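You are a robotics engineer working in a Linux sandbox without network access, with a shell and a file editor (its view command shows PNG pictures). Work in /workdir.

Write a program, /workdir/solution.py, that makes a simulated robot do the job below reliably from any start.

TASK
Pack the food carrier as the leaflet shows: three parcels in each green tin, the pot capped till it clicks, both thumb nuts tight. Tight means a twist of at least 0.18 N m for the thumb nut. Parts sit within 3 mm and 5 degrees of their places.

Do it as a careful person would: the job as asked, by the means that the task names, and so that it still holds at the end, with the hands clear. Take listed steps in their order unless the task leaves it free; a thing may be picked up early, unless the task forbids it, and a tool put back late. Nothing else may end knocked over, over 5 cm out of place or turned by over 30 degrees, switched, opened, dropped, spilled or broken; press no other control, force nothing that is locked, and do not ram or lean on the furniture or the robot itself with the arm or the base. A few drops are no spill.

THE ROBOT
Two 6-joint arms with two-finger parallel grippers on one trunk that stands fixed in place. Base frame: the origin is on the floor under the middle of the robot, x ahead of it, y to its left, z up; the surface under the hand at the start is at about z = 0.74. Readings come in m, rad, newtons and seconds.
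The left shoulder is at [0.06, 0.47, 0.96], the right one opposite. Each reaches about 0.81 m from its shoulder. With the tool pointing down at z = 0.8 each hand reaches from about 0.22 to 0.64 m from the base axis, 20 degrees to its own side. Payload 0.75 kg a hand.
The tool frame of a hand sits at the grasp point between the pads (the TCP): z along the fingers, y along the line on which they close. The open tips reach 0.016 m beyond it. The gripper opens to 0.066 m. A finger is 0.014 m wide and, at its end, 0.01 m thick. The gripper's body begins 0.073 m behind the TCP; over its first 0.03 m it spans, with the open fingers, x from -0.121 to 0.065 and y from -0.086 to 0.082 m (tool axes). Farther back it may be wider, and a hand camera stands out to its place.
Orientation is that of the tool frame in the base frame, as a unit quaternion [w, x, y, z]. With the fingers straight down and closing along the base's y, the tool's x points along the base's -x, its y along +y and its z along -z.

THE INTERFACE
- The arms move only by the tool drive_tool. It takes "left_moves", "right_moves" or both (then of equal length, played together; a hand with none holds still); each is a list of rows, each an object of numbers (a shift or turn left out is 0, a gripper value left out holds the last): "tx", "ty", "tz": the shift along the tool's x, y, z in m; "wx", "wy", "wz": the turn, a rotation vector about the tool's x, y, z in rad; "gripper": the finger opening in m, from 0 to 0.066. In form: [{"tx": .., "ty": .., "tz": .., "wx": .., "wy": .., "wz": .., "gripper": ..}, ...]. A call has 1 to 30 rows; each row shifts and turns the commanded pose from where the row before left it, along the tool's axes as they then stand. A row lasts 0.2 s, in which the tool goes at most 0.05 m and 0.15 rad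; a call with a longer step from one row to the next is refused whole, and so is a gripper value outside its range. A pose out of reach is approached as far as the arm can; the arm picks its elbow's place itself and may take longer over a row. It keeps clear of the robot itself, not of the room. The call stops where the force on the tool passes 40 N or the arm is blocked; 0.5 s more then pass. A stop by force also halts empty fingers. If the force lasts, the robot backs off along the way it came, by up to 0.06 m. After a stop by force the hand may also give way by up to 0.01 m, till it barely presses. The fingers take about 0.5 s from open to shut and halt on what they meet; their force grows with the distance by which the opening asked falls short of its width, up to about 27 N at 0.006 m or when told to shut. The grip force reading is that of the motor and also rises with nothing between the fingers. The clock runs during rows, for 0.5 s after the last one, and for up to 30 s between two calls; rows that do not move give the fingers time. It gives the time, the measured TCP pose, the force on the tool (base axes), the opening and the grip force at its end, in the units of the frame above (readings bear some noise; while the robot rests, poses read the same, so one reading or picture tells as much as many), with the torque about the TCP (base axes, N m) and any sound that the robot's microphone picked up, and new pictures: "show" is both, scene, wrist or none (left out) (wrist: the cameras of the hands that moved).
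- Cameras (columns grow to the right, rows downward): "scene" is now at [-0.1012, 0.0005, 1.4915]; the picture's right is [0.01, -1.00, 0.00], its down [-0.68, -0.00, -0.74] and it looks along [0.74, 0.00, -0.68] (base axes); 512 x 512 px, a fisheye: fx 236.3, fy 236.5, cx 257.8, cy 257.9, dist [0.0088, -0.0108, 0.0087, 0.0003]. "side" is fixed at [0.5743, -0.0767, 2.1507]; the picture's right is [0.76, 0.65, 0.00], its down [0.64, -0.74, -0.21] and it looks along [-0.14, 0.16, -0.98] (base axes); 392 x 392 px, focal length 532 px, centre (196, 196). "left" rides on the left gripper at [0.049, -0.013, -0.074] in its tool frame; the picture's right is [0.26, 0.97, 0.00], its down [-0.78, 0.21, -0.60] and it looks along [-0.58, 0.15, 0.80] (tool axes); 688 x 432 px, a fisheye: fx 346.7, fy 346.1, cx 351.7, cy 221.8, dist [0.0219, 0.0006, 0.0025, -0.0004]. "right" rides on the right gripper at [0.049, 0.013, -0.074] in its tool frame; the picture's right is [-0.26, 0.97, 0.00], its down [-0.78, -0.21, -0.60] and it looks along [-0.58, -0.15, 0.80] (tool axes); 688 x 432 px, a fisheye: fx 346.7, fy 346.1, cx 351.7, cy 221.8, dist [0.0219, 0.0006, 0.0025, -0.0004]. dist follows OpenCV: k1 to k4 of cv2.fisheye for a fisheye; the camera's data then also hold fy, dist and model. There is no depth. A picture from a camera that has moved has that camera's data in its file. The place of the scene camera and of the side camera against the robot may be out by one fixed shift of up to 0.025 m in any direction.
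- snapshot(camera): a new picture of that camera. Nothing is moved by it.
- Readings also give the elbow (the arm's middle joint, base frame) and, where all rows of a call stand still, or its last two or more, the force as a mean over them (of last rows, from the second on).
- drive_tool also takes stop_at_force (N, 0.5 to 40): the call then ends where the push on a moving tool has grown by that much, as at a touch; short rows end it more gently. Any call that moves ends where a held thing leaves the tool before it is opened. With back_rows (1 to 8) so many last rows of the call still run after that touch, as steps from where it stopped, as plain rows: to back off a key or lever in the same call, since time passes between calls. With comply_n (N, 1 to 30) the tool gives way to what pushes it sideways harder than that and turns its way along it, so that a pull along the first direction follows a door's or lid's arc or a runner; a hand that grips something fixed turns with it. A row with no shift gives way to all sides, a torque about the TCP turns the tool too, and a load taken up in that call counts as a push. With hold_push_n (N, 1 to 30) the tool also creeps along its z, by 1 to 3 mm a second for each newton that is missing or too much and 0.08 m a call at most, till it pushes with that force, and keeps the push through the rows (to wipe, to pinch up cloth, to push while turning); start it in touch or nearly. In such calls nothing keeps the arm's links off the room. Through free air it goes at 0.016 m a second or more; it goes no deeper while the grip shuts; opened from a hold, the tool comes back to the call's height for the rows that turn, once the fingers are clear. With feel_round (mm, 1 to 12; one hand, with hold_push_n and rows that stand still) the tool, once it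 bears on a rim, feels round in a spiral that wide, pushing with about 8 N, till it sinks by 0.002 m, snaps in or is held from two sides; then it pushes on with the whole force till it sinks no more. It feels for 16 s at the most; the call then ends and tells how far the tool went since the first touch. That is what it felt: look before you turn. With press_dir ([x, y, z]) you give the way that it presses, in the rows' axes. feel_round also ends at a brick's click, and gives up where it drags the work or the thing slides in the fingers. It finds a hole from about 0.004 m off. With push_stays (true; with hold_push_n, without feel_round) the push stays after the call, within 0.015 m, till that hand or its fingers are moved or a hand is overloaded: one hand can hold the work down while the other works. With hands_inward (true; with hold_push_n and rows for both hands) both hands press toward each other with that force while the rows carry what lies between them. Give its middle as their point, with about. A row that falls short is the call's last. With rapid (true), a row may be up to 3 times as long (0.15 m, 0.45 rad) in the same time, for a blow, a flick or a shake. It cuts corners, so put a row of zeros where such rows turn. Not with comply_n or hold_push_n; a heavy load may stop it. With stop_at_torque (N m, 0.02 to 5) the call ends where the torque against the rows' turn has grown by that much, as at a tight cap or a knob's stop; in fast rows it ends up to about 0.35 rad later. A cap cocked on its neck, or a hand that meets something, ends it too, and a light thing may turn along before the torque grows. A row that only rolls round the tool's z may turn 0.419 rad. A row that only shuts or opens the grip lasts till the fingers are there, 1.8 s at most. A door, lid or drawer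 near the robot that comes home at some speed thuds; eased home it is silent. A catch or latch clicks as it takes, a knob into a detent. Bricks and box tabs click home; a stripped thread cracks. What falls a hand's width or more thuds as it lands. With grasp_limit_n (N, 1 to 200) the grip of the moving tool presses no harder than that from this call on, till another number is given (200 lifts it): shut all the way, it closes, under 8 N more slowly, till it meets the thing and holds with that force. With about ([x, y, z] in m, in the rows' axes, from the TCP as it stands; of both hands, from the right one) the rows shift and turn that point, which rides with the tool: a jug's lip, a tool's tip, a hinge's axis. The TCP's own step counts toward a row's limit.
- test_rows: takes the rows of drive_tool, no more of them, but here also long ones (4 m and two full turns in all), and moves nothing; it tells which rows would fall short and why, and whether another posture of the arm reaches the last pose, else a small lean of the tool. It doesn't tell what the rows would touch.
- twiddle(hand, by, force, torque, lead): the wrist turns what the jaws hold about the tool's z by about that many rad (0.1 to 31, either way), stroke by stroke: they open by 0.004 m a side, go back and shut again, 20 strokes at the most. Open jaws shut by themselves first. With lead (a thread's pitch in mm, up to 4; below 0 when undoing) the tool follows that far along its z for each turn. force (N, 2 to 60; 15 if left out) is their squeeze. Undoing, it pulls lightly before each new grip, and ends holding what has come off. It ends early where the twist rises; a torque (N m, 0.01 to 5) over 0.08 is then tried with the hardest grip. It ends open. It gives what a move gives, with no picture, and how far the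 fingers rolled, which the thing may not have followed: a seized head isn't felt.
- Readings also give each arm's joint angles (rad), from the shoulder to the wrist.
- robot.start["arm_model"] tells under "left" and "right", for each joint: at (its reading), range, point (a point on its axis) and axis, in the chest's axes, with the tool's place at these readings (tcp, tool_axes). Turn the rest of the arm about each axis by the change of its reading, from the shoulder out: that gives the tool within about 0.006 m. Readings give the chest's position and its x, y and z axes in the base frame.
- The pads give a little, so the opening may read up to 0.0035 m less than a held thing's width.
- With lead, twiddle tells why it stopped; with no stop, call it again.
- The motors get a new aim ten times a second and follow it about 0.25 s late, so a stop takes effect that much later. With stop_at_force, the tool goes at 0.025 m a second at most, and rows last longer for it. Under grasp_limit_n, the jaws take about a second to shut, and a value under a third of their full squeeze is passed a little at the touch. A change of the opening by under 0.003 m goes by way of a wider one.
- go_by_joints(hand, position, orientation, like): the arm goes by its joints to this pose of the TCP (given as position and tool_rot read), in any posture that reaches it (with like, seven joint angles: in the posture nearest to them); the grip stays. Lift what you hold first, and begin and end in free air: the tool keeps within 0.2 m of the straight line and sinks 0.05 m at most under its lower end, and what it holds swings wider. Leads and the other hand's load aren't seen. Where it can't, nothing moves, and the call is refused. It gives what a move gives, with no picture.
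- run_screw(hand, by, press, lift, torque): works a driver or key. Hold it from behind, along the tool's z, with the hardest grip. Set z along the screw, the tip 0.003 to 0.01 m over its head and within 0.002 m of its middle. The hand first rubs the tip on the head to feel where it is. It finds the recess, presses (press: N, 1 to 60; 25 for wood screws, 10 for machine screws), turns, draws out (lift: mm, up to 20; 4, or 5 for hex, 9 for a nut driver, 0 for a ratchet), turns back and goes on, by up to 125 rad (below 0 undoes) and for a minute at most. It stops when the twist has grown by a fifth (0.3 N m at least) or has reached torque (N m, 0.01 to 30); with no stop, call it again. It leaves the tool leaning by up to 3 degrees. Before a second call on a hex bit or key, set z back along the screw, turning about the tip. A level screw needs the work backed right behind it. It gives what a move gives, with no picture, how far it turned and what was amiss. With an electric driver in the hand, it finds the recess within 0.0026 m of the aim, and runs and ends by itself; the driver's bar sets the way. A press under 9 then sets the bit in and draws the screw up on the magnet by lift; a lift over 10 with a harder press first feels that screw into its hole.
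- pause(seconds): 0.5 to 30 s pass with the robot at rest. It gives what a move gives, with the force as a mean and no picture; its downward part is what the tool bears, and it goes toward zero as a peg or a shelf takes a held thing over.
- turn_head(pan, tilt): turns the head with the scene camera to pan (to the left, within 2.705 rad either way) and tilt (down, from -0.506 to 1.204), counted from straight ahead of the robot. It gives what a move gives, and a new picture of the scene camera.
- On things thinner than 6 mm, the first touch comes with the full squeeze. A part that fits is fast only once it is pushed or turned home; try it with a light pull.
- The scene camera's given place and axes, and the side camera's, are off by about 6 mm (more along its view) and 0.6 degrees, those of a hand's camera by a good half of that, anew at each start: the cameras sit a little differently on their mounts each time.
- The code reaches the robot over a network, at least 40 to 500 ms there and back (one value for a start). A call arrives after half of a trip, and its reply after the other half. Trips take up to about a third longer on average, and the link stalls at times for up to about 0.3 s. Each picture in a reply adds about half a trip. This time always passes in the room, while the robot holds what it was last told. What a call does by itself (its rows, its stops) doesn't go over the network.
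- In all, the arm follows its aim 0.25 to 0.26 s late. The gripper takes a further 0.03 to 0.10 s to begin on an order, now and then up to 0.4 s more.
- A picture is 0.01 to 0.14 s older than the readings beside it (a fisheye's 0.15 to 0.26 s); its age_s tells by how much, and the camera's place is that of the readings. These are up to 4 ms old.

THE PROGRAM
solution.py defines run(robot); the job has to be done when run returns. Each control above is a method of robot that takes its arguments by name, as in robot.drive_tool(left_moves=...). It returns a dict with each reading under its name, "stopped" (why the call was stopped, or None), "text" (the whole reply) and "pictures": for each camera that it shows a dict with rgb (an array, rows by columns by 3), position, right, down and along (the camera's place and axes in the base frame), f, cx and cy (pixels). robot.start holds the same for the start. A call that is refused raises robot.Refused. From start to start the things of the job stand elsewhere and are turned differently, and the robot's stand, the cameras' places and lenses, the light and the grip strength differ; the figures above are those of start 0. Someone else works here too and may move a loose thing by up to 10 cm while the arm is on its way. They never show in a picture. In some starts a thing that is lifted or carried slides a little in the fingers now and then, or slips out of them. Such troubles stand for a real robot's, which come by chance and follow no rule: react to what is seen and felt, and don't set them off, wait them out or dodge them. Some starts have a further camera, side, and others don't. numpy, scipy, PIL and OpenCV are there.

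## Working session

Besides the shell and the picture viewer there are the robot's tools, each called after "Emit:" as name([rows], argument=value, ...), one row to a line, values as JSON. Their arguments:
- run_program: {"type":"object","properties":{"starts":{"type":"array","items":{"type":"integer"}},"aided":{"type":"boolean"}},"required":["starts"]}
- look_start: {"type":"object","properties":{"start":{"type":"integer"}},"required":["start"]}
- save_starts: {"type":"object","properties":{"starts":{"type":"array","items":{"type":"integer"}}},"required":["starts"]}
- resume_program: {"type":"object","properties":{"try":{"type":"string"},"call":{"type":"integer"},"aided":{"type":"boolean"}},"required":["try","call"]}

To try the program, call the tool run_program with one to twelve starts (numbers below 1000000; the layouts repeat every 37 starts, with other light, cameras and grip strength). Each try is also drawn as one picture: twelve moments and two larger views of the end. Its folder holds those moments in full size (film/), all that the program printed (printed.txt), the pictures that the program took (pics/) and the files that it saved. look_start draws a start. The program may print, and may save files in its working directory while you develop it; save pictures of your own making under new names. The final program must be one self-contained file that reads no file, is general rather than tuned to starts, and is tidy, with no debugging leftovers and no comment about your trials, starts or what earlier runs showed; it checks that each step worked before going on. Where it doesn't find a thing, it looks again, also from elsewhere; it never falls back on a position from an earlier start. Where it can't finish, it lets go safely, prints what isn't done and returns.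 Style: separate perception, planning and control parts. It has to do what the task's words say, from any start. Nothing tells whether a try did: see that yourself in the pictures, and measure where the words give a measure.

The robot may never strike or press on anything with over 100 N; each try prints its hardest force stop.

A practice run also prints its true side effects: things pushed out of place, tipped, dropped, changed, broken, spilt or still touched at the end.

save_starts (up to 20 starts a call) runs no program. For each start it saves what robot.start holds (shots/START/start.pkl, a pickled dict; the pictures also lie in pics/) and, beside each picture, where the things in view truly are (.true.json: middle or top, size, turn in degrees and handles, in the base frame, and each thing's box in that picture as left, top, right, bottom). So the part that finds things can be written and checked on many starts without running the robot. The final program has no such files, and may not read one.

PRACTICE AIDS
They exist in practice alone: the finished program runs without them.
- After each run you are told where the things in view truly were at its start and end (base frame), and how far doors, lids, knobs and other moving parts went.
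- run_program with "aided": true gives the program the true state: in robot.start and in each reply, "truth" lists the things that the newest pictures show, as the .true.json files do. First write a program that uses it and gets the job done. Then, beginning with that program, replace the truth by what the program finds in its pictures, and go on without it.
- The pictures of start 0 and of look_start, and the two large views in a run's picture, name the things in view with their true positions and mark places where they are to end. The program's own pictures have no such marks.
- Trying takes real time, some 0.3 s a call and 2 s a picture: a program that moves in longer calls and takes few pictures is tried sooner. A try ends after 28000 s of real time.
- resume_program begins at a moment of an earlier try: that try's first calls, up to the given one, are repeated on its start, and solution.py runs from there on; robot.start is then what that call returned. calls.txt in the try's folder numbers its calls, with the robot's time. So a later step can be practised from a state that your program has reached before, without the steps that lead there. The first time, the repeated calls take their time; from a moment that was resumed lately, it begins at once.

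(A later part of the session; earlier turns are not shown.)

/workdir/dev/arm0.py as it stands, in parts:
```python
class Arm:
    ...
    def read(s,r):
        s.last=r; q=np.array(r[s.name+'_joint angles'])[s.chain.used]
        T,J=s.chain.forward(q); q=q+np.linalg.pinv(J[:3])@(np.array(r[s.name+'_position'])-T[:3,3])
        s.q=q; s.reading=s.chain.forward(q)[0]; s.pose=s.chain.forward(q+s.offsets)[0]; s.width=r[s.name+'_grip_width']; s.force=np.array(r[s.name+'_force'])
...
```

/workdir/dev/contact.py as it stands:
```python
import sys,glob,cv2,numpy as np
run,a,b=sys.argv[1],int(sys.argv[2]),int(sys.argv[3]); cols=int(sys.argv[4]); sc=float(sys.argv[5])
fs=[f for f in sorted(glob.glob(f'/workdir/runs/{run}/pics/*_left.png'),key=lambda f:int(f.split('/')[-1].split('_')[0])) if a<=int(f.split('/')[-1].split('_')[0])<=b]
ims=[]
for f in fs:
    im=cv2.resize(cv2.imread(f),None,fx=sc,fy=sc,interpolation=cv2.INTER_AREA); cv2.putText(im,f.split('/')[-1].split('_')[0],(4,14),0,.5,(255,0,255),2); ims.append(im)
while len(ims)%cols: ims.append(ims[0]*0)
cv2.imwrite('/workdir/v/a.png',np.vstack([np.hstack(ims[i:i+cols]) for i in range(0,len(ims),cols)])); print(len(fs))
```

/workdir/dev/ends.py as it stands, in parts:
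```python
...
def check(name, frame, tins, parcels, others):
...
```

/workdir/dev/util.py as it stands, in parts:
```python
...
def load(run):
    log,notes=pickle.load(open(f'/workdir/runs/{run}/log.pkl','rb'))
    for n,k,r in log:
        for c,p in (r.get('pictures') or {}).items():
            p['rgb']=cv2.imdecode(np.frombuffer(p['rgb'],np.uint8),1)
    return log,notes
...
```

Emit:
run_program(starts=[1016,1017,1018,1019,1020,1021,1022,1023], aided=false)

```text
start 1016: the program ran to its end; ended at 1925 s after 936 calls; force stops 0; side effects: none; picture: runs/044_start1016/film.png
truly, at the start (base frame, m): carrier frame middle [0.296, 0.161, 0.809], turned -84.0 degrees; ribbed tin middle [0.282, 0.422, 0.759], turned -108.0 degrees; steamed leaf parcel middle [0.245, -0.027, 0.753], turned -88.0 degrees; steamed leaf parcel middle [0.305, -0.028, 0.753], turned -95.0 degrees; steamed leaf parcel middle [0.365, -0.03, 0.753], turned -89.0 degrees; ribbed tin middle [0.499, 0.446, 0.759], turned -82.0 degrees; steamed leaf parcel middle [0.594, -0.231, 0.749], turned 25.0 degrees; steamed leaf parcel middle [0.32, -0.127, 0.753], turned -141.0 degrees; steamed leaf parcel middle [0.321, -0.313, 0.749], turned -175.0 degrees; sauce tin middle [0.464, 0.195, 0.759], turned -90.0 degrees; chilli paste pot middle [0.224, -0.239, 0.753], turned -62.0 degrees; carrier lid middle [0.486, -0.025, 0.762], turned -90.0 degrees; pot cap middle [0.33, -0.239, 0.745], turned 32.0 degrees; thumb nut middle [0.478, -0.251, 0.748], turned -83.0 degrees; thumb nut middle [0.387, -0.31, 0.748], turned -172.0 degrees; parcel tray middle [0.304, -0.075, 0.745], turned -91.0 degrees
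truly, at the end (base frame, m): carrier frame middle [0.294, 0.161, 0.809], turned -83.0 degrees; ribbed tin middle [0.294, 0.161, 0.766], turned 97.0 degrees; steamed leaf parcel middle [0.292, 0.161, 0.798], turned -82.0 degrees; steamed leaf parcel middle [0.294, 0.162, 0.76], turned -83.0 degrees; steamed leaf parcel middle [0.26, 0.157, 0.76], turned -83.0 degrees; ribbed tin middle [0.293, 0.161, 0.804], turned -83.0 degrees; steamed leaf parcel middle [0.259, 0.156, 0.798], turned 98.0 degrees; steamed leaf parcel middle [0.329, 0.167, 0.76], turned 96.0 degrees; steamed leaf parcel middle [0.326, 0.165, 0.798], turned 97.0 degrees; sauce tin middle [0.294, 0.161, 0.842], turned 97.0 degrees; chilli paste pot middle [0.295, 0.161, 0.84], turned 161.0 degrees; carrier lid middle [0.294, 0.161, 0.883], turned 97.0 degrees; pot cap middle [0.295, 0.161, 0.851], turned -98.0 degrees; thumb nut middle [0.303, 0.083, 0.874], turned 20.0 degrees; thumb nut middle [0.284, 0.239, 0.874], turned 108.0 degrees; press leg middle [0.454, -0.475, 0.79], turned -90.0 degrees
The carrier is packed: the cap has clicked and both thumb nuts are tight.

start 1017: the program ran to its end; ended at 1759 s after 903 calls; force stops 0; side effects: none; picture: runs/044_start1017/film.png
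truly, at the start (base frame, m): carrier frame middle [0.31, 0.339, 0.809], turned -89.0 degrees; ribbed tin middle [0.297, 0.657, 0.759], turned -114.0 degrees; steamed leaf parcel middle [0.239, 0.177, 0.753], turned -87.0 degrees; steamed leaf parcel middle [0.299, 0.177, 0.753], turned -94.0 degrees; steamed leaf parcel middle [0.359, 0.177, 0.753], turned -88.0 degrees; ribbed tin middle [0.484, 0.651, 0.759], turned 88.0 degrees; steamed leaf parcel middle [0.398, -0.018, 0.749], turned 167.0 degrees; steamed leaf parcel middle [0.299, 0.083, 0.753], turned -86.0 degrees; steamed leaf parcel middle [0.359, 0.083, 0.753], turned -92.0 degrees; sauce tin middle [0.468, 0.4, 0.759], turned -91.0 degrees; chilli paste pot middle [0.271, -0.059, 0.753], turned 152.0 degrees; carrier lid middle [0.482, 0.166, 0.762], turned -91.0 degrees; pot cap middle [0.358, -0.126, 0.745], turned 163.0 degrees; thumb nut middle [0.542, 0.018, 0.748], turned -14.0 degrees; thumb nut middle [0.453, -0.082, 0.748], turned 156.0 degrees; parcel tray middle [0.299, 0.13, 0.745], turned -90.0 degrees
truly, at the end (base frame, m): carrier frame middle [0.304, 0.34, 0.809], turned -91.0 degrees; ribbed tin middle [0.303, 0.34, 0.766], turned -91.0 degrees; steamed leaf parcel middle [0.271, 0.341, 0.798], turned -91.0 degrees; steamed leaf parcel middle [0.303, 0.338, 0.76], turned -91.0 degrees; steamed leaf parcel middle [0.338, 0.337, 0.76], turned -93.0 degrees; ribbed tin middle [0.305, 0.34, 0.804], turned -91.0 degrees; steamed leaf parcel middle [0.339, 0.34, 0.798], turned -91.0 degrees; steamed leaf parcel middle [0.27, 0.341, 0.76], turned -92.0 degrees; steamed leaf parcel middle [0.305, 0.339, 0.798], turned -91.0 degrees; sauce tin middle [0.304, 0.34, 0.842], turned -91.0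 degrees; chilli paste pot middle [0.305, 0.34, 0.84], turned 129.0 degrees; carrier lid middle [0.304, 0.34, 0.883], turned -92.0 degrees; pot cap middle [0.305, 0.34, 0.851], turned 100.0 degrees; thumb nut middle [0.302, 0.261, 0.874], turned -90.0 degrees; thumb nut middle [0.306, 0.419, 0.874], turned 160.0 degrees; press cradle middle [0.3, -0.29, 0.748], turned -90.0 degrees
The carrier is packed: the cap has clicked and both thumb nuts are tight.

start 1018: the program ran to its end; ended at 1718 s after 977 calls; force stops 0; side effects: none; picture: runs/044_start1018/film.png
truly, at the start (base frame, m): carrier frame middle [0.258, 0.231, 0.809], turned -90.0 degrees; ribbed tin middle [0.28, 0.512, 0.759], turned -90.0 degrees; steamed leaf parcel middle [0.23, 0.04, 0.753], turned -92.0 degrees; steamed leaf parcel middle [0.29, 0.035, 0.753], turned -99.0 degrees; steamed leaf parcel middle [0.569, -0.181, 0.749], turned 152.0 degrees; ribbed tin middle [0.511, 0.507, 0.759], turned 49.0 degrees; steamed leaf parcel middle [0.222, -0.054, 0.753], turned -98.0 degrees; steamed leaf parcel middle [0.341, -0.066, 0.753], turned 95.0 degrees; steamed leaf parcel middle [0.462, -0.193, 0.749], turned 75.0 degrees; sauce tin middle [0.436, 0.237, 0.759], turned -85.0 degrees; chilli paste pot middle [0.229, -0.26, 0.753], turned -151.0 degrees; carrier lid middle [0.477, 0.025, 0.762], turned -95.0 degrees; pot cap middle [0.291, -0.175, 0.745], turned -15.0 degrees; thumb nut middle [0.486, -0.274, 0.748], turned -143.0 degrees; thumb nut middle [0.37, -0.183, 0.748], turned 114.0 degrees; parcel tray middle [0.286, -0.012, 0.745], turned -95.0 degrees
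truly, at the end (base frame, m): carrier frame middle [0.256, 0.231, 0.809], turned -92.0 degrees; ribbed tin middle [0.257, 0.231, 0.766], turned -92.0 degrees; steamed leaf parcel middle [0.289, 0.231, 0.798], turned -91.0 degrees; steamed leaf parcel middle [0.257, 0.232, 0.76], turned -91.0 degrees; steamed leaf parcel middle [0.254, 0.232, 0.798], turned -91.0 degrees; ribbed tin middle [0.255, 0.232, 0.804], turned 88.0 degrees; steamed leaf parcel middle [0.22, 0.233, 0.798], turned 88.0 degrees; steamed leaf parcel middle [0.292, 0.23, 0.76], turned 88.0 degrees; steamed leaf parcel middle [0.222, 0.232, 0.76], turned -92.0 degrees; sauce tin middle [0.256, 0.232, 0.842], turned -91.0 degrees; chilli paste pot middle [0.256, 0.232, 0.84], turned 4.0 degrees; carrier lid middle [0.256, 0.231, 0.883], turned 89.0 degrees; pot cap middle [0.256, 0.232, 0.851], turned -55.0 degrees; thumb nut middle [0.258, 0.31, 0.874], turned 47.0 degrees; thumb nut middle [0.254, 0.152, 0.874], turned -158.0 degrees; press leg middle [0.454, -0.425, 0.79], turned -90.0 degrees
The carrier is packed: the cap has clicked and both thumb nuts are tight.

start 1019: the program ran to its end; ended at 1651 s after 932 calls; force stops 0; side effects: none; picture: runs/044_start1019/film.png
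truly, at the start (base frame, m): carrier frame middle [0.305, 0.246, 0.809], turned -90.0 degrees; ribbed tin middle [0.273, 0.473, 0.759], turned -76.0 degrees; steamed leaf parcel middle [0.236, 0.074, 0.753], turned -86.0 degrees; steamed leaf parcel middle [0.333, 0.066, 0.753], turned -72.0 degrees; steamed leaf parcel middle [0.606, -0.197, 0.749], turned -155.0 degrees; ribbed tin middle [0.513, 0.522, 0.759], turned 74.0 degrees; steamed leaf parcel middle [0.238, -0.02, 0.753], turned -92.0 degrees; steamed leaf parcel middle [0.298, -0.019, 0.753], turned -85.0 degrees; steamed leaf parcel middle [0.518, -0.108, 0.749], turned -38.0 degrees; sauce tin middle [0.464, 0.245, 0.759], turned -90.0 degrees; chilli paste pot middle [0.32, -0.191, 0.753], turned 133.0 degrees; carrier lid middle [0.483, 0.033, 0.762], turned -90.0 degrees; pot cap middle [0.419, -0.248, 0.745], turned 97.0 degrees; thumb nut middle [0.372, -0.126, 0.748], turned -85.0 degrees; thumb nut middle [0.214, -0.3, 0.748], turned 13.0 degrees; parcel tray middle [0.297, 0.028, 0.745], turned -89.0 degrees
truly, at the end (base frame, m): carrier frame middle [0.301, 0.248, 0.809], turned -90.0 degrees; ribbed tin middle [0.3, 0.248, 0.766], turned -90.0 degrees; steamed leaf parcel middle [0.266, 0.249, 0.798], turned -90.0 degrees; steamed leaf parcel middle [0.3, 0.247, 0.76], turned -91.0 degrees; steamed leaf parcel middle [0.301, 0.248, 0.798], turned -90.0 degrees; ribbed tin middle [0.301, 0.247, 0.804], turned -90.0 degrees; steamed leaf parcel middle [0.335, 0.247, 0.798], turned -90.0 degrees; steamed leaf parcel middle [0.334, 0.247, 0.76], turned -90.0 degrees; steamed leaf parcel middle [0.266, 0.249, 0.76], turned 90.0 degrees; sauce tin middle [0.301, 0.247, 0.842], turned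 -90.0 degrees; chilli paste pot middle [0.301, 0.247, 0.84], turned 2.0 degrees; carrier lid middle [0.301, 0.247, 0.883], turned -90.0 degrees; pot cap middle [0.301, 0.247, 0.851], turned -17.0 degrees; thumb nut middle [0.3, 0.169, 0.874], turned 144.0 degrees; thumb nut middle [0.301, 0.327, 0.874], turned -142.0 degrees; press cradle middle [0.3, -0.44, 0.748], turned -90.0 degrees
The carrier is packed: the cap has clicked and both thumb nuts are tight.

start 1020: the program ran to its end; ended at 1730 s after 990 calls; force stops 0; side effects: none; picture: runs/044_start1020/film.png
truly, at the start (base frame, m): carrier frame middle [0.278, 0.19, 0.809], turned -88.0 degrees; ribbed tin middle [0.317, 0.499, 0.759], turned 107.0 degrees; steamed leaf parcel middle [0.235, 0.019, 0.753], turned -84.0 degrees; steamed leaf parcel middle [0.295, 0.023, 0.753], turned -91.0 degrees; steamed leaf parcel middle [0.355, 0.026, 0.753], turned -85.0 degrees; ribbed tin middle [0.563, 0.522, 0.759], turned 85.0 degrees; steamed leaf parcel middle [0.241, -0.075, 0.753], turned -90.0 degrees; steamed leaf parcel middle [0.469, -0.178, 0.749], turned -86.0 degrees; steamed leaf parcel middle [0.361, -0.068, 0.753], turned -89.0 degrees; sauce tin middle [0.46, 0.236, 0.759], turned -93.0 degrees; chilli paste pot middle [0.315, -0.305, 0.753], turned 149.0 degrees; carrier lid middle [0.486, 0.025, 0.762], turned -90.0 degrees; pot cap middle [0.257, -0.179, 0.745], turned -16.0 degrees; thumb nut middle [0.558, -0.244, 0.748], turned -49.0 degrees; thumb nut middle [0.544, -0.135, 0.748], turned -4.0 degrees; parcel tray middle [0.298, -0.024, 0.745], turned -87.0 degrees
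truly, at the end (base frame, m): carrier frame middle [0.276, 0.191, 0.809], turned -89.0 degrees; ribbed tin middle [0.275, 0.191, 0.766], turned 91.0 degrees; steamed leaf parcel middle [0.241, 0.19, 0.798], turned -89.0 degrees; steamed leaf parcel middle [0.275, 0.193, 0.76], turned -87.0 degrees; steamed leaf parcel middle [0.309, 0.192, 0.76], turned -88.0 degrees; ribbed tin middle [0.275, 0.191, 0.804], turned 91.0 degrees; steamed leaf parcel middle [0.309, 0.192, 0.798], turned 90.0 degrees; steamed leaf parcel middle [0.276, 0.191, 0.798], turned 92.0 degrees; steamed leaf parcel middle [0.241, 0.19, 0.76], turned -88.0 degrees; sauce tin middle [0.276, 0.192, 0.842], turned -89.0 degrees; chilli paste pot middle [0.276, 0.193, 0.84], turned -32.0 degrees; carrier lid middle [0.275, 0.191, 0.883], turned -89.0 degrees; pot cap middle [0.276, 0.193, 0.851], turned -81.0 degrees; thumb nut middle [0.274, 0.27, 0.874], turned -61.0 degrees; thumb nut middle [0.278, 0.112, 0.874], turned -11.0 degrees; press cradle middle [0.3, -0.44, 0.748], turned -90.0 degrees
The carrier is packed: the cap has clicked and both thumb nuts are tight.

start 1021: the program ran to its end; ended at 2048 s after 1026 calls; force stops 0; side effects: none; picture: runs/044_start1021/film.png
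truly, at the start (base frame, m): carrier frame middle [0.326, 0.166, 0.809], turned -90.0 degrees; ribbed tin middle [0.309, 0.378, 0.759], turned -87.0 degrees; steamed leaf parcel middle [0.277, -0.079, 0.753], turned -93.0 degrees; steamed leaf parcel middle [0.279, -0.414, 0.749], turned -104.0 degrees; steamed leaf parcel middle [0.343, 0.037, 0.749], turned -170.0 degrees; ribbed tin middle [0.538, 0.419, 0.759], turned 23.0 degrees; steamed leaf parcel middle [0.366, -0.077, 0.753], turned 114.0 degrees; steamed leaf parcel middle [0.356, -0.198, 0.753], turned -173.0 degrees; steamed leaf parcel middle [0.452, -0.292, 0.749], turned -80.0 degrees; sauce tin middle [0.506, 0.178, 0.759], turned -85.0 degrees; chilli paste pot middle [0.289, -0.313, 0.753], turned -85.0 degrees; carrier lid middle [0.532, -0.061, 0.762], turned -92.0 degrees; pot cap middle [0.534, -0.206, 0.745], turned -128.0 degrees; thumb nut middle [0.511, -0.385, 0.748], turned -100.0 degrees; thumb nut middle [0.623, -0.295, 0.748], turned -59.0 degrees; parcel tray middle [0.332, -0.131, 0.745], turned -96.0 degrees
truly, at the end (base frame, m): carrier frame middle [0.325, 0.169, 0.809], turned -93.0 degrees; ribbed tin middle [0.324, 0.17, 0.766], turned -93.0 degrees; steamed leaf parcel middle [0.291, 0.171, 0.76], turned 87.0 degrees; steamed leaf parcel middle [0.359, 0.167, 0.798], turned 87.0 degrees; steamed leaf parcel middle [0.323, 0.168, 0.76], turned 87.0 degrees; ribbed tin middle [0.325, 0.168, 0.804], turned -93.0 degrees; steamed leaf parcel middle [0.359, 0.168, 0.76], turned 87.0 degrees; steamed leaf parcel middle [0.325, 0.168, 0.798], turned -93.0 degrees; steamed leaf parcel middle [0.29, 0.172, 0.798], turned -94.0 degrees; sauce tin middle [0.325, 0.169, 0.842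], turned 87.0 degrees; chilli paste pot middle [0.326, 0.169, 0.84], turned -105.0 degrees; carrier lid middle [0.325, 0.168, 0.883], turned -93.0 degrees; pot cap middle [0.326, 0.169, 0.851], turned -150.0 degrees; thumb nut middle [0.329, 0.248, 0.874], turned -87.0 degrees; thumb nut middle [0.321, 0.09, 0.874], turned -50.0 degrees; bean paste block middle [0.409, 0.655, 0.761], turned -90.0 degrees
The carrier is packed: the cap has clicked and both thumb nuts are tight.

start 1022: the program ran to its end; ended at 2028 s after 951 calls; force stops 0; side effects: none; picture: runs/044_start1022/film.png
truly, at the start (base frame, m): carrier frame middle [0.378, 0.279, 0.809], turned -74.0 degrees; ribbed tin middle [0.386, 0.527, 0.759], turned -101.0 degrees; steamed leaf parcel middle [0.333, 0.095, 0.753], turned -92.0 degrees; steamed leaf parcel middle [0.392, 0.09, 0.753], turned -99.0 degrees; steamed leaf parcel middle [0.532, -0.254, 0.749], turned 93.0 degrees; ribbed tin middle [0.645, 0.581, 0.759], turned 7.0 degrees; steamed leaf parcel middle [0.389, -0.229, 0.749], turned 82.0 degrees; steamed leaf parcel middle [0.347, -0.003, 0.753], turned -119.0 degrees; steamed leaf parcel middle [0.703, -0.164, 0.749], turned 91.0 degrees; sauce tin middle [0.56, 0.28, 0.759], turned -93.0 degrees; chilli paste pot middle [0.36, -0.133, 0.753], turned -90.0 degrees; carrier lid middle [0.58, 0.072, 0.762], turned -87.0 degrees; pot cap middle [0.432, -0.123, 0.745], turned 8.0 degrees; thumb nut middle [0.584, -0.074, 0.748], turned -146.0 degrees; thumb nut middle [0.649, -0.108, 0.748], turned 152.0 degrees; parcel tray middle [0.388, 0.043, 0.745], turned -95.0 degrees
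truly, at the end (base frame, m): carrier frame middle [0.374, 0.279, 0.809], turned -72.0 degrees; ribbed tin middle [0.375, 0.279, 0.766], turned 108.0 degrees; steamed leaf parcel middle [0.374, 0.28, 0.76], turned -73.0 degrees; steamed leaf parcel middle [0.343, 0.268, 0.76], turned -72.0 degrees; steamed leaf parcel middle [0.408, 0.289, 0.798], turned 109.0 degrees; ribbed tin middle [0.375, 0.279, 0.804], turned -72.0 degrees; steamed leaf parcel middle [0.374, 0.28, 0.798], turned 109.0 degrees; steamed leaf parcel middle [0.407, 0.289, 0.76], turned 108.0 degrees; steamed leaf parcel middle [0.342, 0.268, 0.798], turned 108.0 degrees; sauce tin middle [0.375, 0.279, 0.842], turned -72.0 degrees; chilli paste pot middle [0.375, 0.279, 0.84], turned -4.0 degrees; carrier lid middle [0.374, 0.279, 0.883], turned 109.0 degrees; pot cap middle [0.375, 0.279, 0.851], turned -10.0 degrees; thumb nut middle [0.398, 0.204, 0.874], turned -94.0 degrees; thumb nut middle [0.349, 0.354, 0.874], turned -107.0 degrees; press cradle middle [0.4, -0.39, 0.748], turned -90.0 degrees
The carrier is packed: the cap has clicked and both thumb nuts are tight.

start 1023: the program ran to its end; ended at 1985 s after 1069 calls; force stops 0; side effects: none; picture: runs/044_start1023/film.png
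truly, at the start (base frame, m): carrier frame middle [0.286, 0.211, 0.809], turned -101.0 degrees; ribbed tin middle [0.276, 0.484, 0.759], turned -88.0 degrees; steamed leaf parcel middle [0.261, 0.042, 0.753], turned -138.0 degrees; steamed leaf parcel middle [0.238, -0.256, 0.749], turned -27.0 degrees; steamed leaf parcel middle [0.353, -0.065, 0.753], turned -94.0 degrees; ribbed tin middle [0.496, 0.514, 0.759], turned -30.0 degrees; steamed leaf parcel middle [0.326, -0.311, 0.749], turned -66.0 degrees; steamed leaf parcel middle [0.266, -0.058, 0.753], turned -154.0 degrees; steamed leaf parcel middle [0.621, -0.184, 0.749], turned 88.0 degrees; sauce tin middle [0.46, 0.258, 0.759], turned -92.0 degrees; chilli paste pot middle [0.509, -0.307, 0.753], turned -87.0 degrees; carrier lid middle [0.481, 0.016, 0.762], turned -91.0 degrees; pot cap middle [0.345, -0.196, 0.745], turned 33.0 degrees; thumb nut middle [0.596, -0.084, 0.748], turned -157.0 degrees; thumb nut middle [0.431, -0.146, 0.748], turned -31.0 degrees; parcel tray middle [0.299, -0.02, 0.745], turned -90.0 degrees
truly, at the end (base frame, m): carrier frame middle [0.281, 0.212, 0.809], turned -100.0 degrees; ribbed tin middle [0.281, 0.212, 0.766], turned -100.0 degrees; steamed leaf parcel middle [0.28, 0.213, 0.76], turned -99.0 degrees; steamed leaf parcel middle [0.316, 0.206, 0.798], turned -99.0 degrees; steamed leaf parcel middle [0.247, 0.218, 0.76], turned -100.0 degrees; ribbed tin middle [0.282, 0.212, 0.804], turned 80.0 degrees; steamed leaf parcel middle [0.249, 0.218, 0.798], turned 80.0 degrees; steamed leaf parcel middle [0.314, 0.207, 0.76], turned -99.0 degrees; steamed leaf parcel middle [0.283, 0.211, 0.798], turned 80.0 degrees; sauce tin middle [0.281, 0.213, 0.842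], turned -100.0 degrees; carrier lid middle [0.282, 0.212, 0.883], turned -99.0 degrees; pot cap middle [0.282, 0.213, 0.851], turned -112.0 degrees; thumb nut middle [0.294, 0.29, 0.874], turned -126.0 degrees; thumb nut middle [0.268, 0.134, 0.874], turned 86.0 degrees; press cradle middle [0.3, -0.44, 0.748], turned -90.0 degrees; press leg middle [0.454, -0.425, 0.79], turned -90.0 degrees
The carrier is packed: the cap has clicked and both thumb nuts are tight.
```

```bash
cd /workdir && md5sum solution.py runs/044_start1023/solution.py runs/041_start1014/solution.py && python3 - <<'EOF'
exec(open('dev/ends.py').read().split('check(1008')[0])
P=lambda *a:[(x,y,0) for x,y in a]
check(1016,(.294,.161,0),{1:(.294,.161,97),2:(.293,.161,-83)},{1:P((.294,.162),(.26,.157),(.329,.167)),2:P((.292,.161),(.259,.156),(.326,.165))},[(.294,.161),(.295,.161)])
check(1017,(.304,.34,0),{1:(.303,.34,-91),2:(.305,.34,-91)},{1:P((.303,.338),(.338,.337),(.27,.341)),2:P((.271,.341),(.339,.34),(.305,.339))},[(.304,.34),(.305,.34)])
check(1018,(.256,.231,0),{1:(.257,.231,-92),2:(.255,.232,88)},{1:P((.257,.232),(.292,.23),(.222,.232)),2:P((.289,.231),(.254,.232),(.22,.233))},[(.256,.232)])
check(1019,(.301,.248,0),{1:(.3,.248,-90),2:(.301,.247,-90)},{1:P((.3,.247),(.334,.247),(.266,.249)),2:P((.266,.249),(.301,.248),(.335,.247))},[(.301,.247)])
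check(1020,(.276,.191,0),{1:(.275,.191,91),2:(.275,.191,91)},{1:P((.275,.193),(.309,.192),(.241,.19)),2:P((.241,.19),(.309,.192),(.276,.191))},[(.276,.192),(.276,.193)])
check(1021,(.325,.169,0),{1:(.324,.17,-93),2:(.325,.168,-93)},{1:P((.291,.171),(.323,.168),(.359,.168)),2:P((.359,.167),(.325,.168),(.29,.172))},[(.325,.169),(.326,.169)])
check(1022,(.374,.279,0),{1:(.375,.279,108),2:(.375,.279,-72)},{1:P((.374,.28),(.343,.268),(.407,.289)),2:P((.408,.289),(.374,.28),(.342,.268))},[(.375,.279)])
check(1023,(.281,.212,0),{1:(.281,.212,-100),2:(.282,.212,80)},{1:P((.28,.213),(.247,.218),(.314,.207)),2:P((.316,.206),(.249,.218),(.283,.211))},[(.281,.213),(.282,.213)])
EOF
cat > dev/searches.py <<'EOF'
import glob,json,cv2,numpy as np
tiles=[]
for run in sorted(glob.glob('/workdir/runs/04[14]_start*')):
    fs=sorted([f for f in glob.glob(run+'/pics/*.json') if '/000_' not in f and ('left' in f or 'right' in f)],key=lambda f:int(f.split('/')[-1].split('_')[0]))[14:]
    Z=[json.load(open(f))['position'][2] for f in fs]
    hits=[i for i in range(1,len(fs)) if Z[i]>1.0 and (Z[i-1]<0.93 or Z[i]>1.055)]
    out=[]
    for i in hits:
        d=json.load(open(fs[i])); home=np.median([json.load(open(f))['position'] for f,z in zip(fs,Z) if z>1.01 and 'left' in f],0)
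        if np.linalg.norm(np.subtract(d['position'],home))<0.02: continue
        out.append(i)
    print(run[-4:],[fs[i].split('/')[-1][:-5] for i in out])
    if int(run[-4:])>=1014:
      for i in out:
        ims=[cv2.resize(cv2.imread(fs[j][:-4]+'png'),(172,108),interpolation=cv2.INTER_AREA) for j in (i-1,i)]
        t=np.pad(np.hstack(ims),((0,3),(0,6),(0,0)),constant_values=255); cv2.putText(t,run[-2:]+':'+fs[i].split('/')[-1][:-9],(3,13),0,.45,(255,0,255),2); tiles.append(t)
while len(tiles)%5: tiles.append(tiles[0]*0)
cv2.imwrite('/workdir/v/a.png',np.vstack([np.hstack(tiles[i:i+5]) for i in range(0,len(tiles),5)]))
EOF
python3 dev/searches.py
```

```text
67454a74c6405a6033d648e2298d3c8e  solution.py
67454a74c6405a6033d648e2298d3c8e  runs/044_start1023/solution.py
67454a74c6405a6033d648e2298d3c8e  runs/041_start1014/solution.py
1016 parcels off mm [1.  0.8 1.8 1.  1.  1.8]  others [0. 1.]
1017 parcels off mm [2.  2.4 2.  1.1 1.2 1. ]  others [0. 1.]
1018 parcels off mm [1.  0.2 0.2 1.  1.  0.2]  others [1.]
1019 parcels off mm [1.  1.4 1.4 2.  1.  1. ]  others [1.]
1020 parcels off mm [2.  1.1 1.1 1.1 1.1 1. ]  others [1. 2.]
1021 parcels off mm [2.1 2.2 0.2 1.3 0.  2.2]  others [0. 1.]
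1022 parcels off mm [1.4 1.3 1.5 0.9 1.4 0.3]  others [1.]
1023 parcels off mm [1.4 0.5 1.8 0.5 1.5 1.4]  others [1.  1.4]
1008 ['537_left', '735_left', '796_left', '905_left']
1009 ['413_right', '615_left', '673_left', '777_left']
1010 ['686_left', '747_left', '840_left']
1011 ['090_left', '729_left', '831_left']
1012 ['415_right', '641_left', '698_left', '798_left']
1013 ['640_left', '698_left', '801_left']
1014 ['210_left', '381_right', '529_right', '604_left', '764_left', '822_left', '916_left']
1015 ['636_left', '693_left', '786_left']
1016 ['407_right', '644_left', '701_left', '806_left']
1017 ['189_left', '211_left', '356_left', '612_left', '664_left', '771_left']
1018 ['230_right', '425_left', '484_left', '710_left', '767_left', '863_left']
1019 ['663_right', '716_left', '820_left']
1020 ['089_left', '538_left', '773_left', '867_left']
1021 ['729_left', '795_left', '903_left']
1022 ['367_right', '655_left', '713_left', '821_left']
1023 ['089_left', '433_right', '660_left', '703_right', '734_right', '766_right', '800_right', '846_left', '947_left']
```

View /workdir/v/a.png

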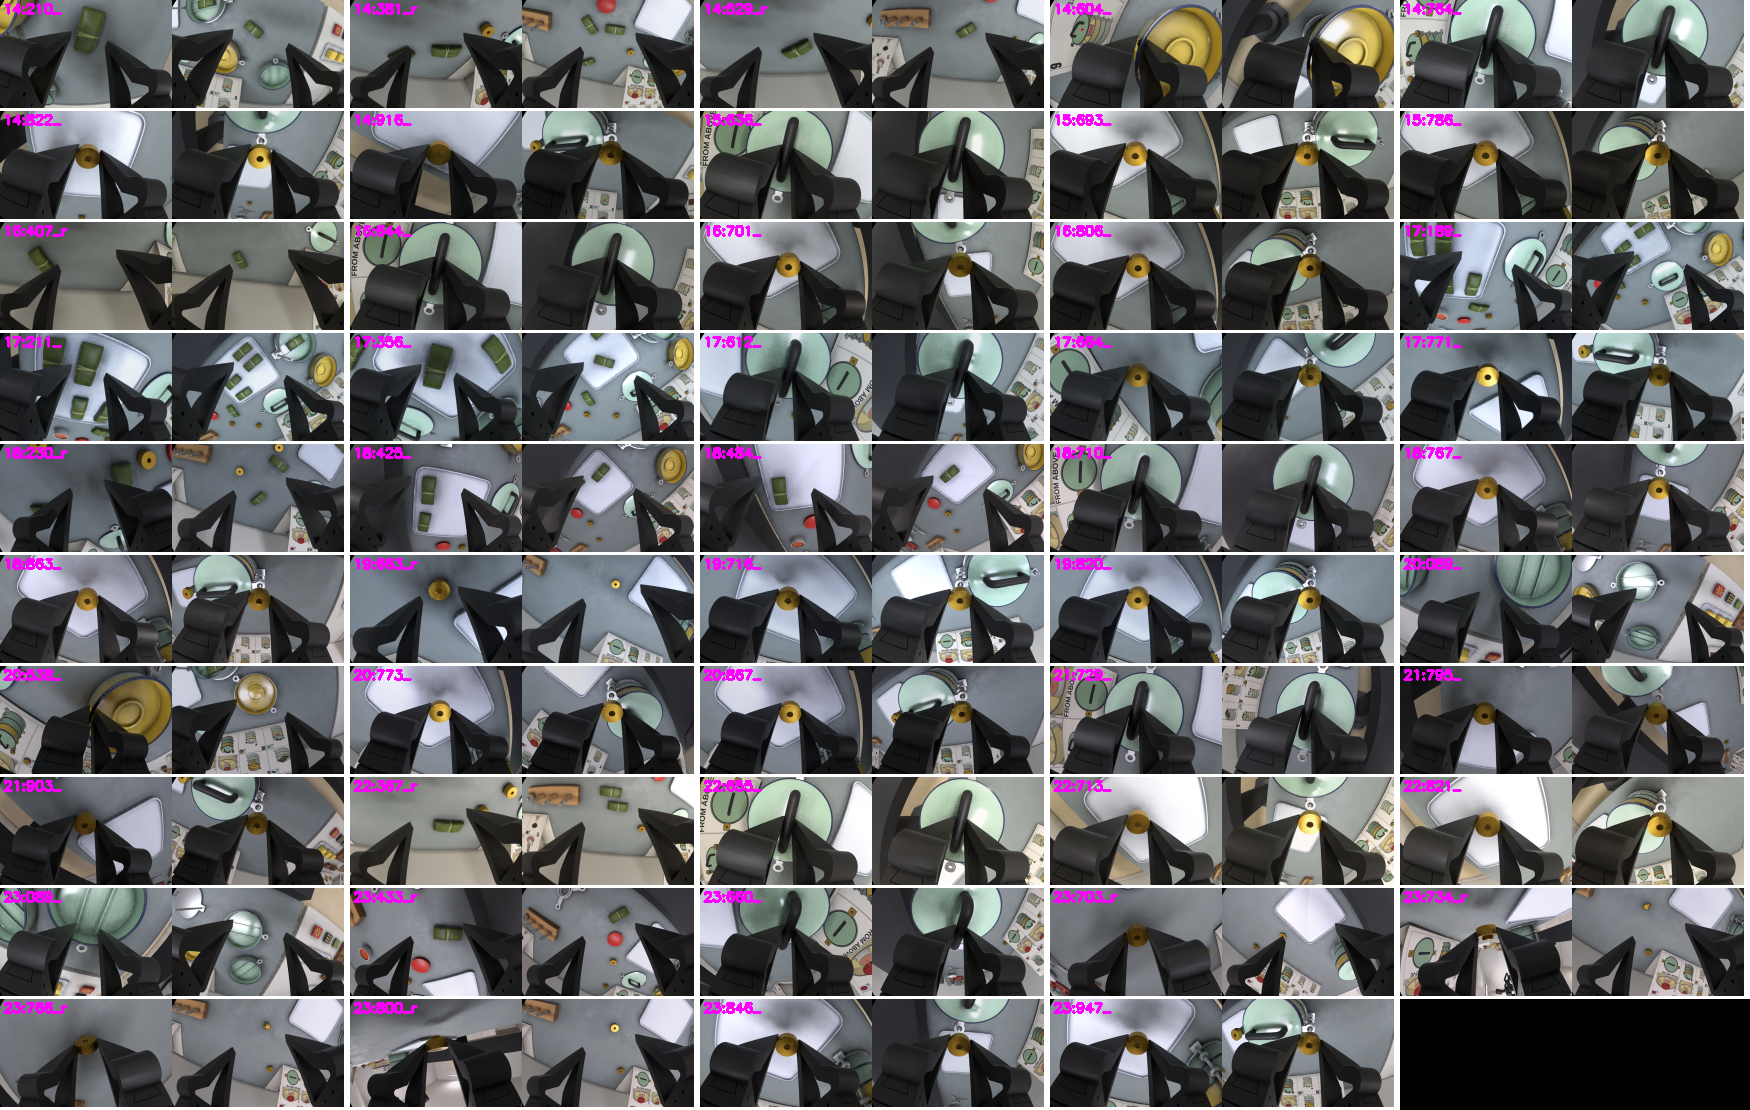

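```bash
cd /workdir && cat > dev/seq.py <<'EOF'
import glob,cv2,numpy as np
rows=[]
for run,k in (('041_start1008',537),('041_start1014',210),('044_start1017',211),('044_start1017',356),('044_start1018',230),('044_start1020',89),('044_start1020',538),('044_start1023',89),('044_start1023',703)):
    fs=sorted([f for f in glob.glob(f'/workdir/runs/{run}/pics/*.png') if '/000_' not in f],key=lambda f:int(f.split('/')[-1].split('_')[0]))
    i=[int(f.split('/')[-1].split('_')[0]) for f in fs].index(k); ims=[]
    for f in fs[i-4:i+3]:
        im=cv2.resize(cv2.imread(f),(240,151),interpolation=cv2.INTER_AREA); cv2.putText(im,run[-2:]+':'+f.split('/')[-1][:-4],(3,13),0,.45,(255,0,255),2); ims.append(im)
    rows.append(np.hstack(ims))
cv2.imwrite('/workdir/v/a.png',np.vstack(rows))
EOF
python3 dev/seq.py; for r in runs/041_start101[45] runs/044_*; do echo -n "${r: -4}:$(grep -c snapshot $r/calls.txt) "; done; echo; grep -n -i "start [0-9]\|#dev\|pickle\|open(\|trial run\|truth" solution.py | head
```

```text
1014:183 1015:169 1016:171 1017:167 1018:173 1019:171 1020:188 1021:183 1022:172 1023:200 
```

View /workdir/v/a.png

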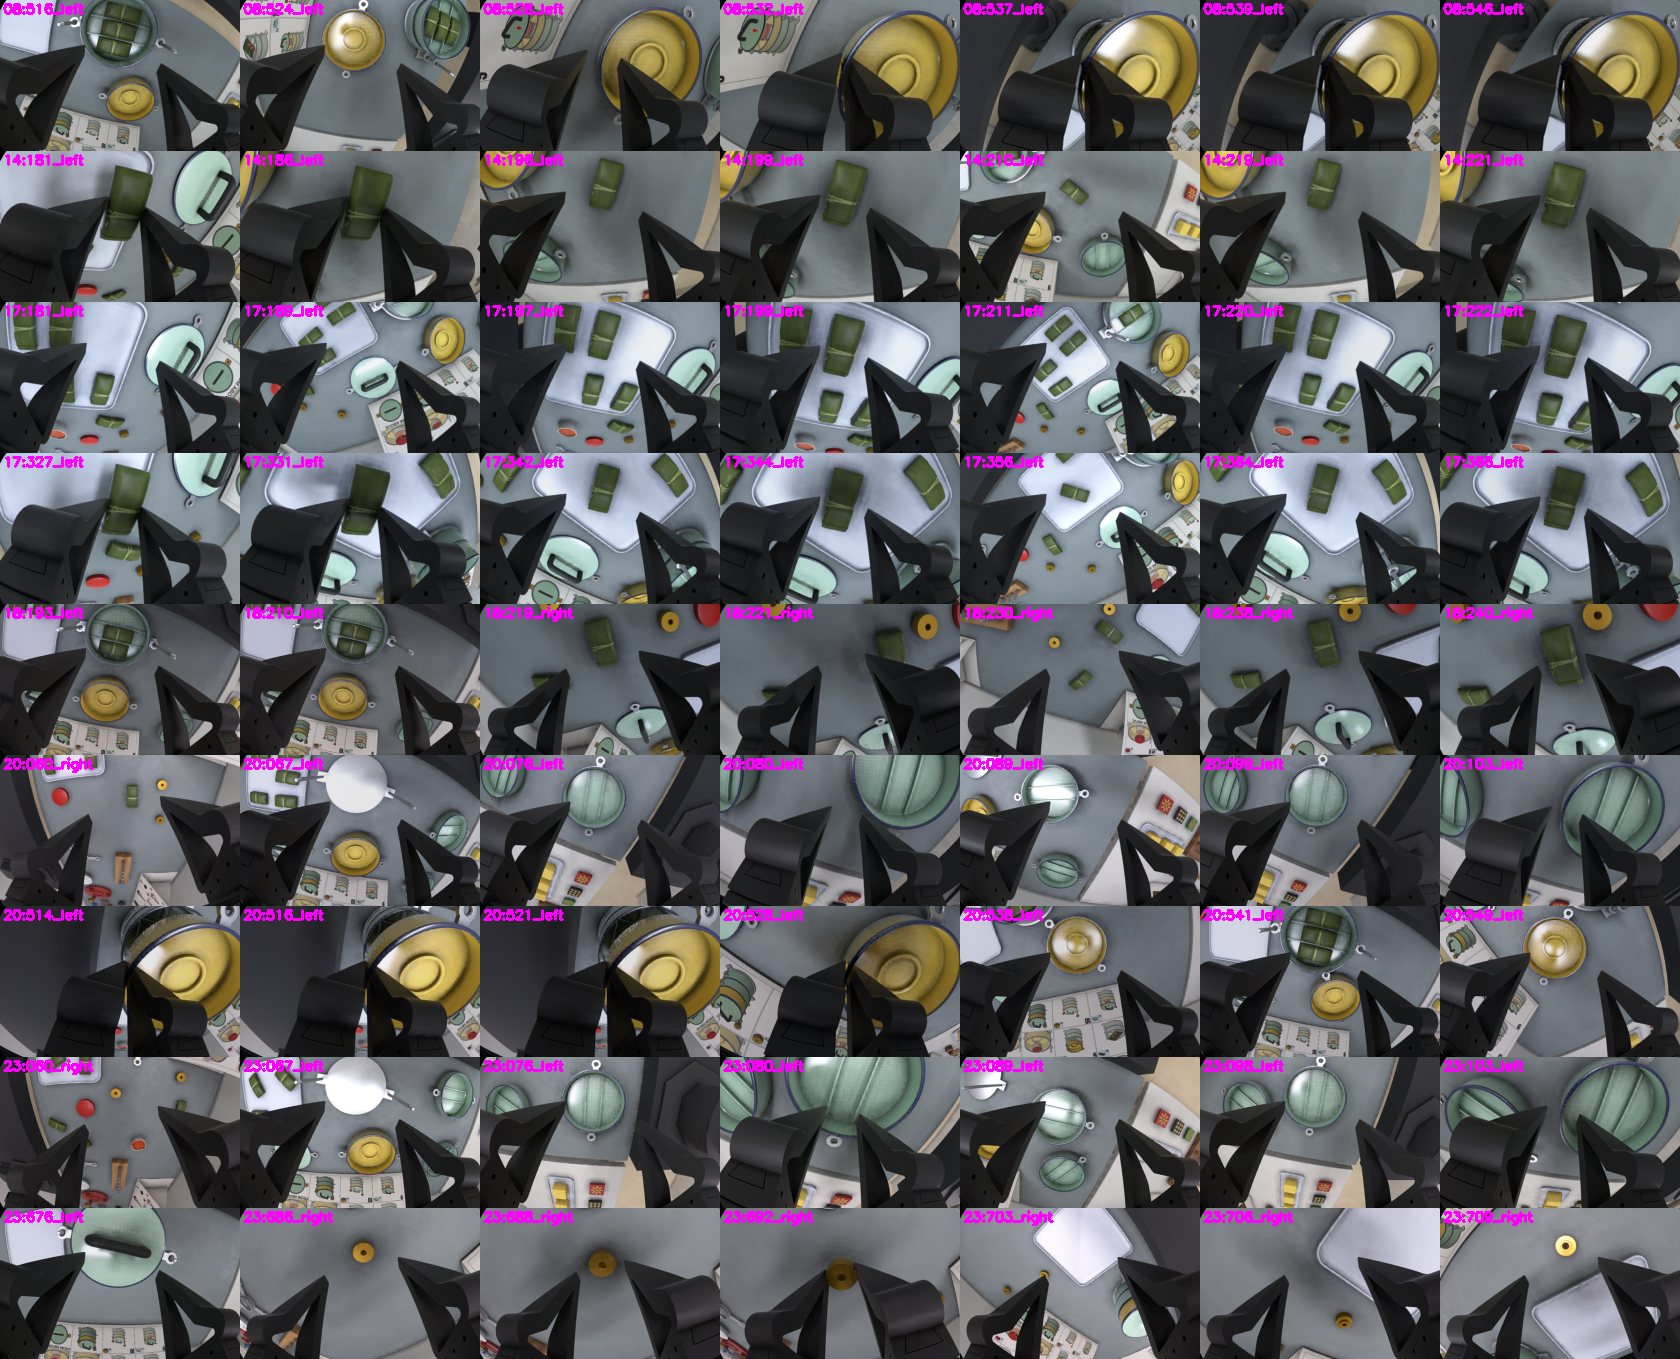

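```bash
cd /workdir && python3 dev/contact.py 044_start1021 60 930 13 0.19; md5sum solution.py final_041.py
```

```text
110
67454a74c6405a6033d648e2298d3c8e  solution.py
67454a74c6405a6033d648e2298d3c8e  final_041.py
```

View /workdir/v/a.png

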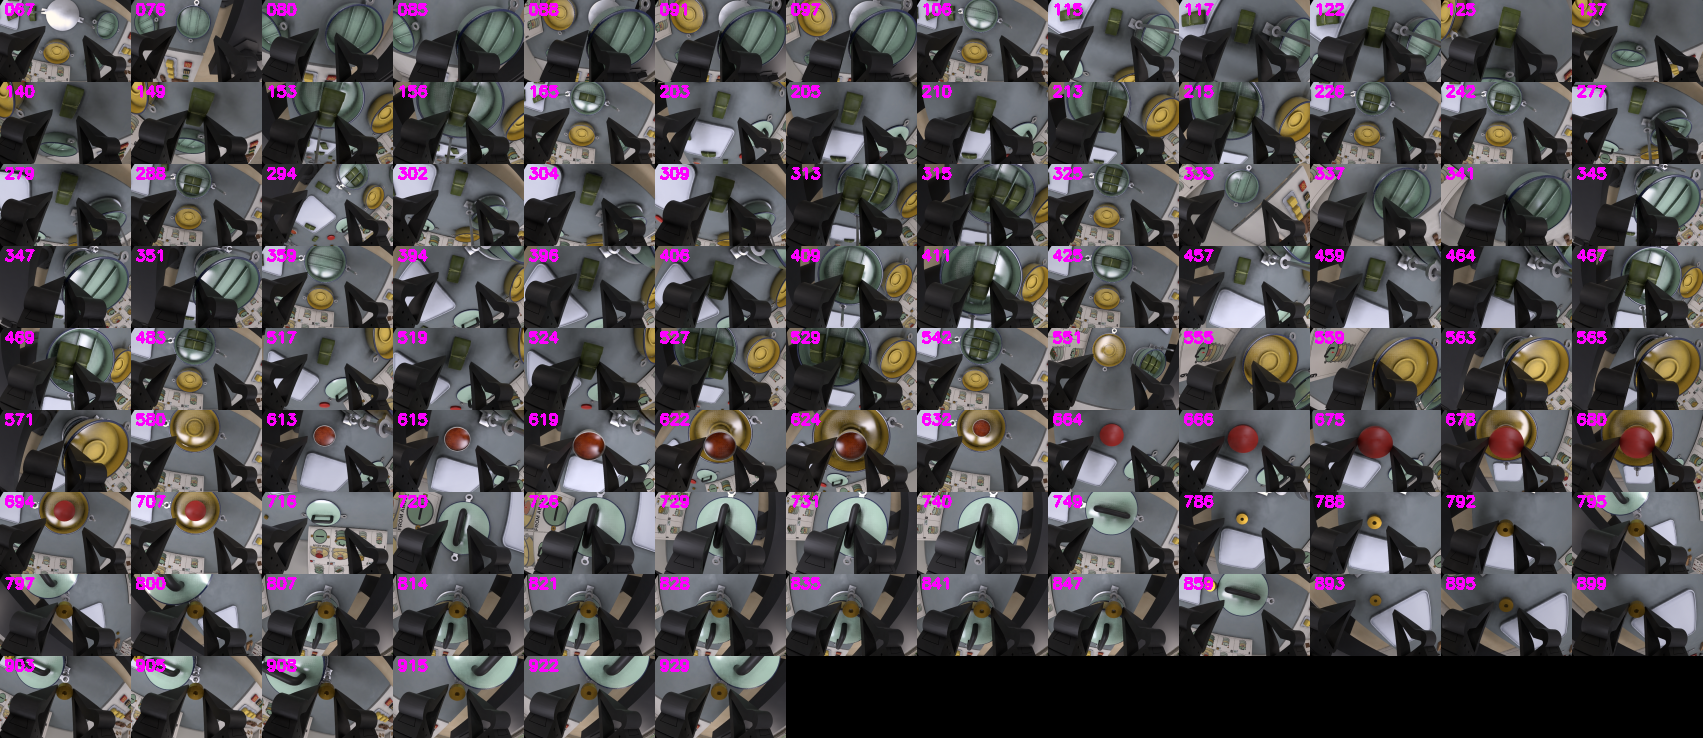

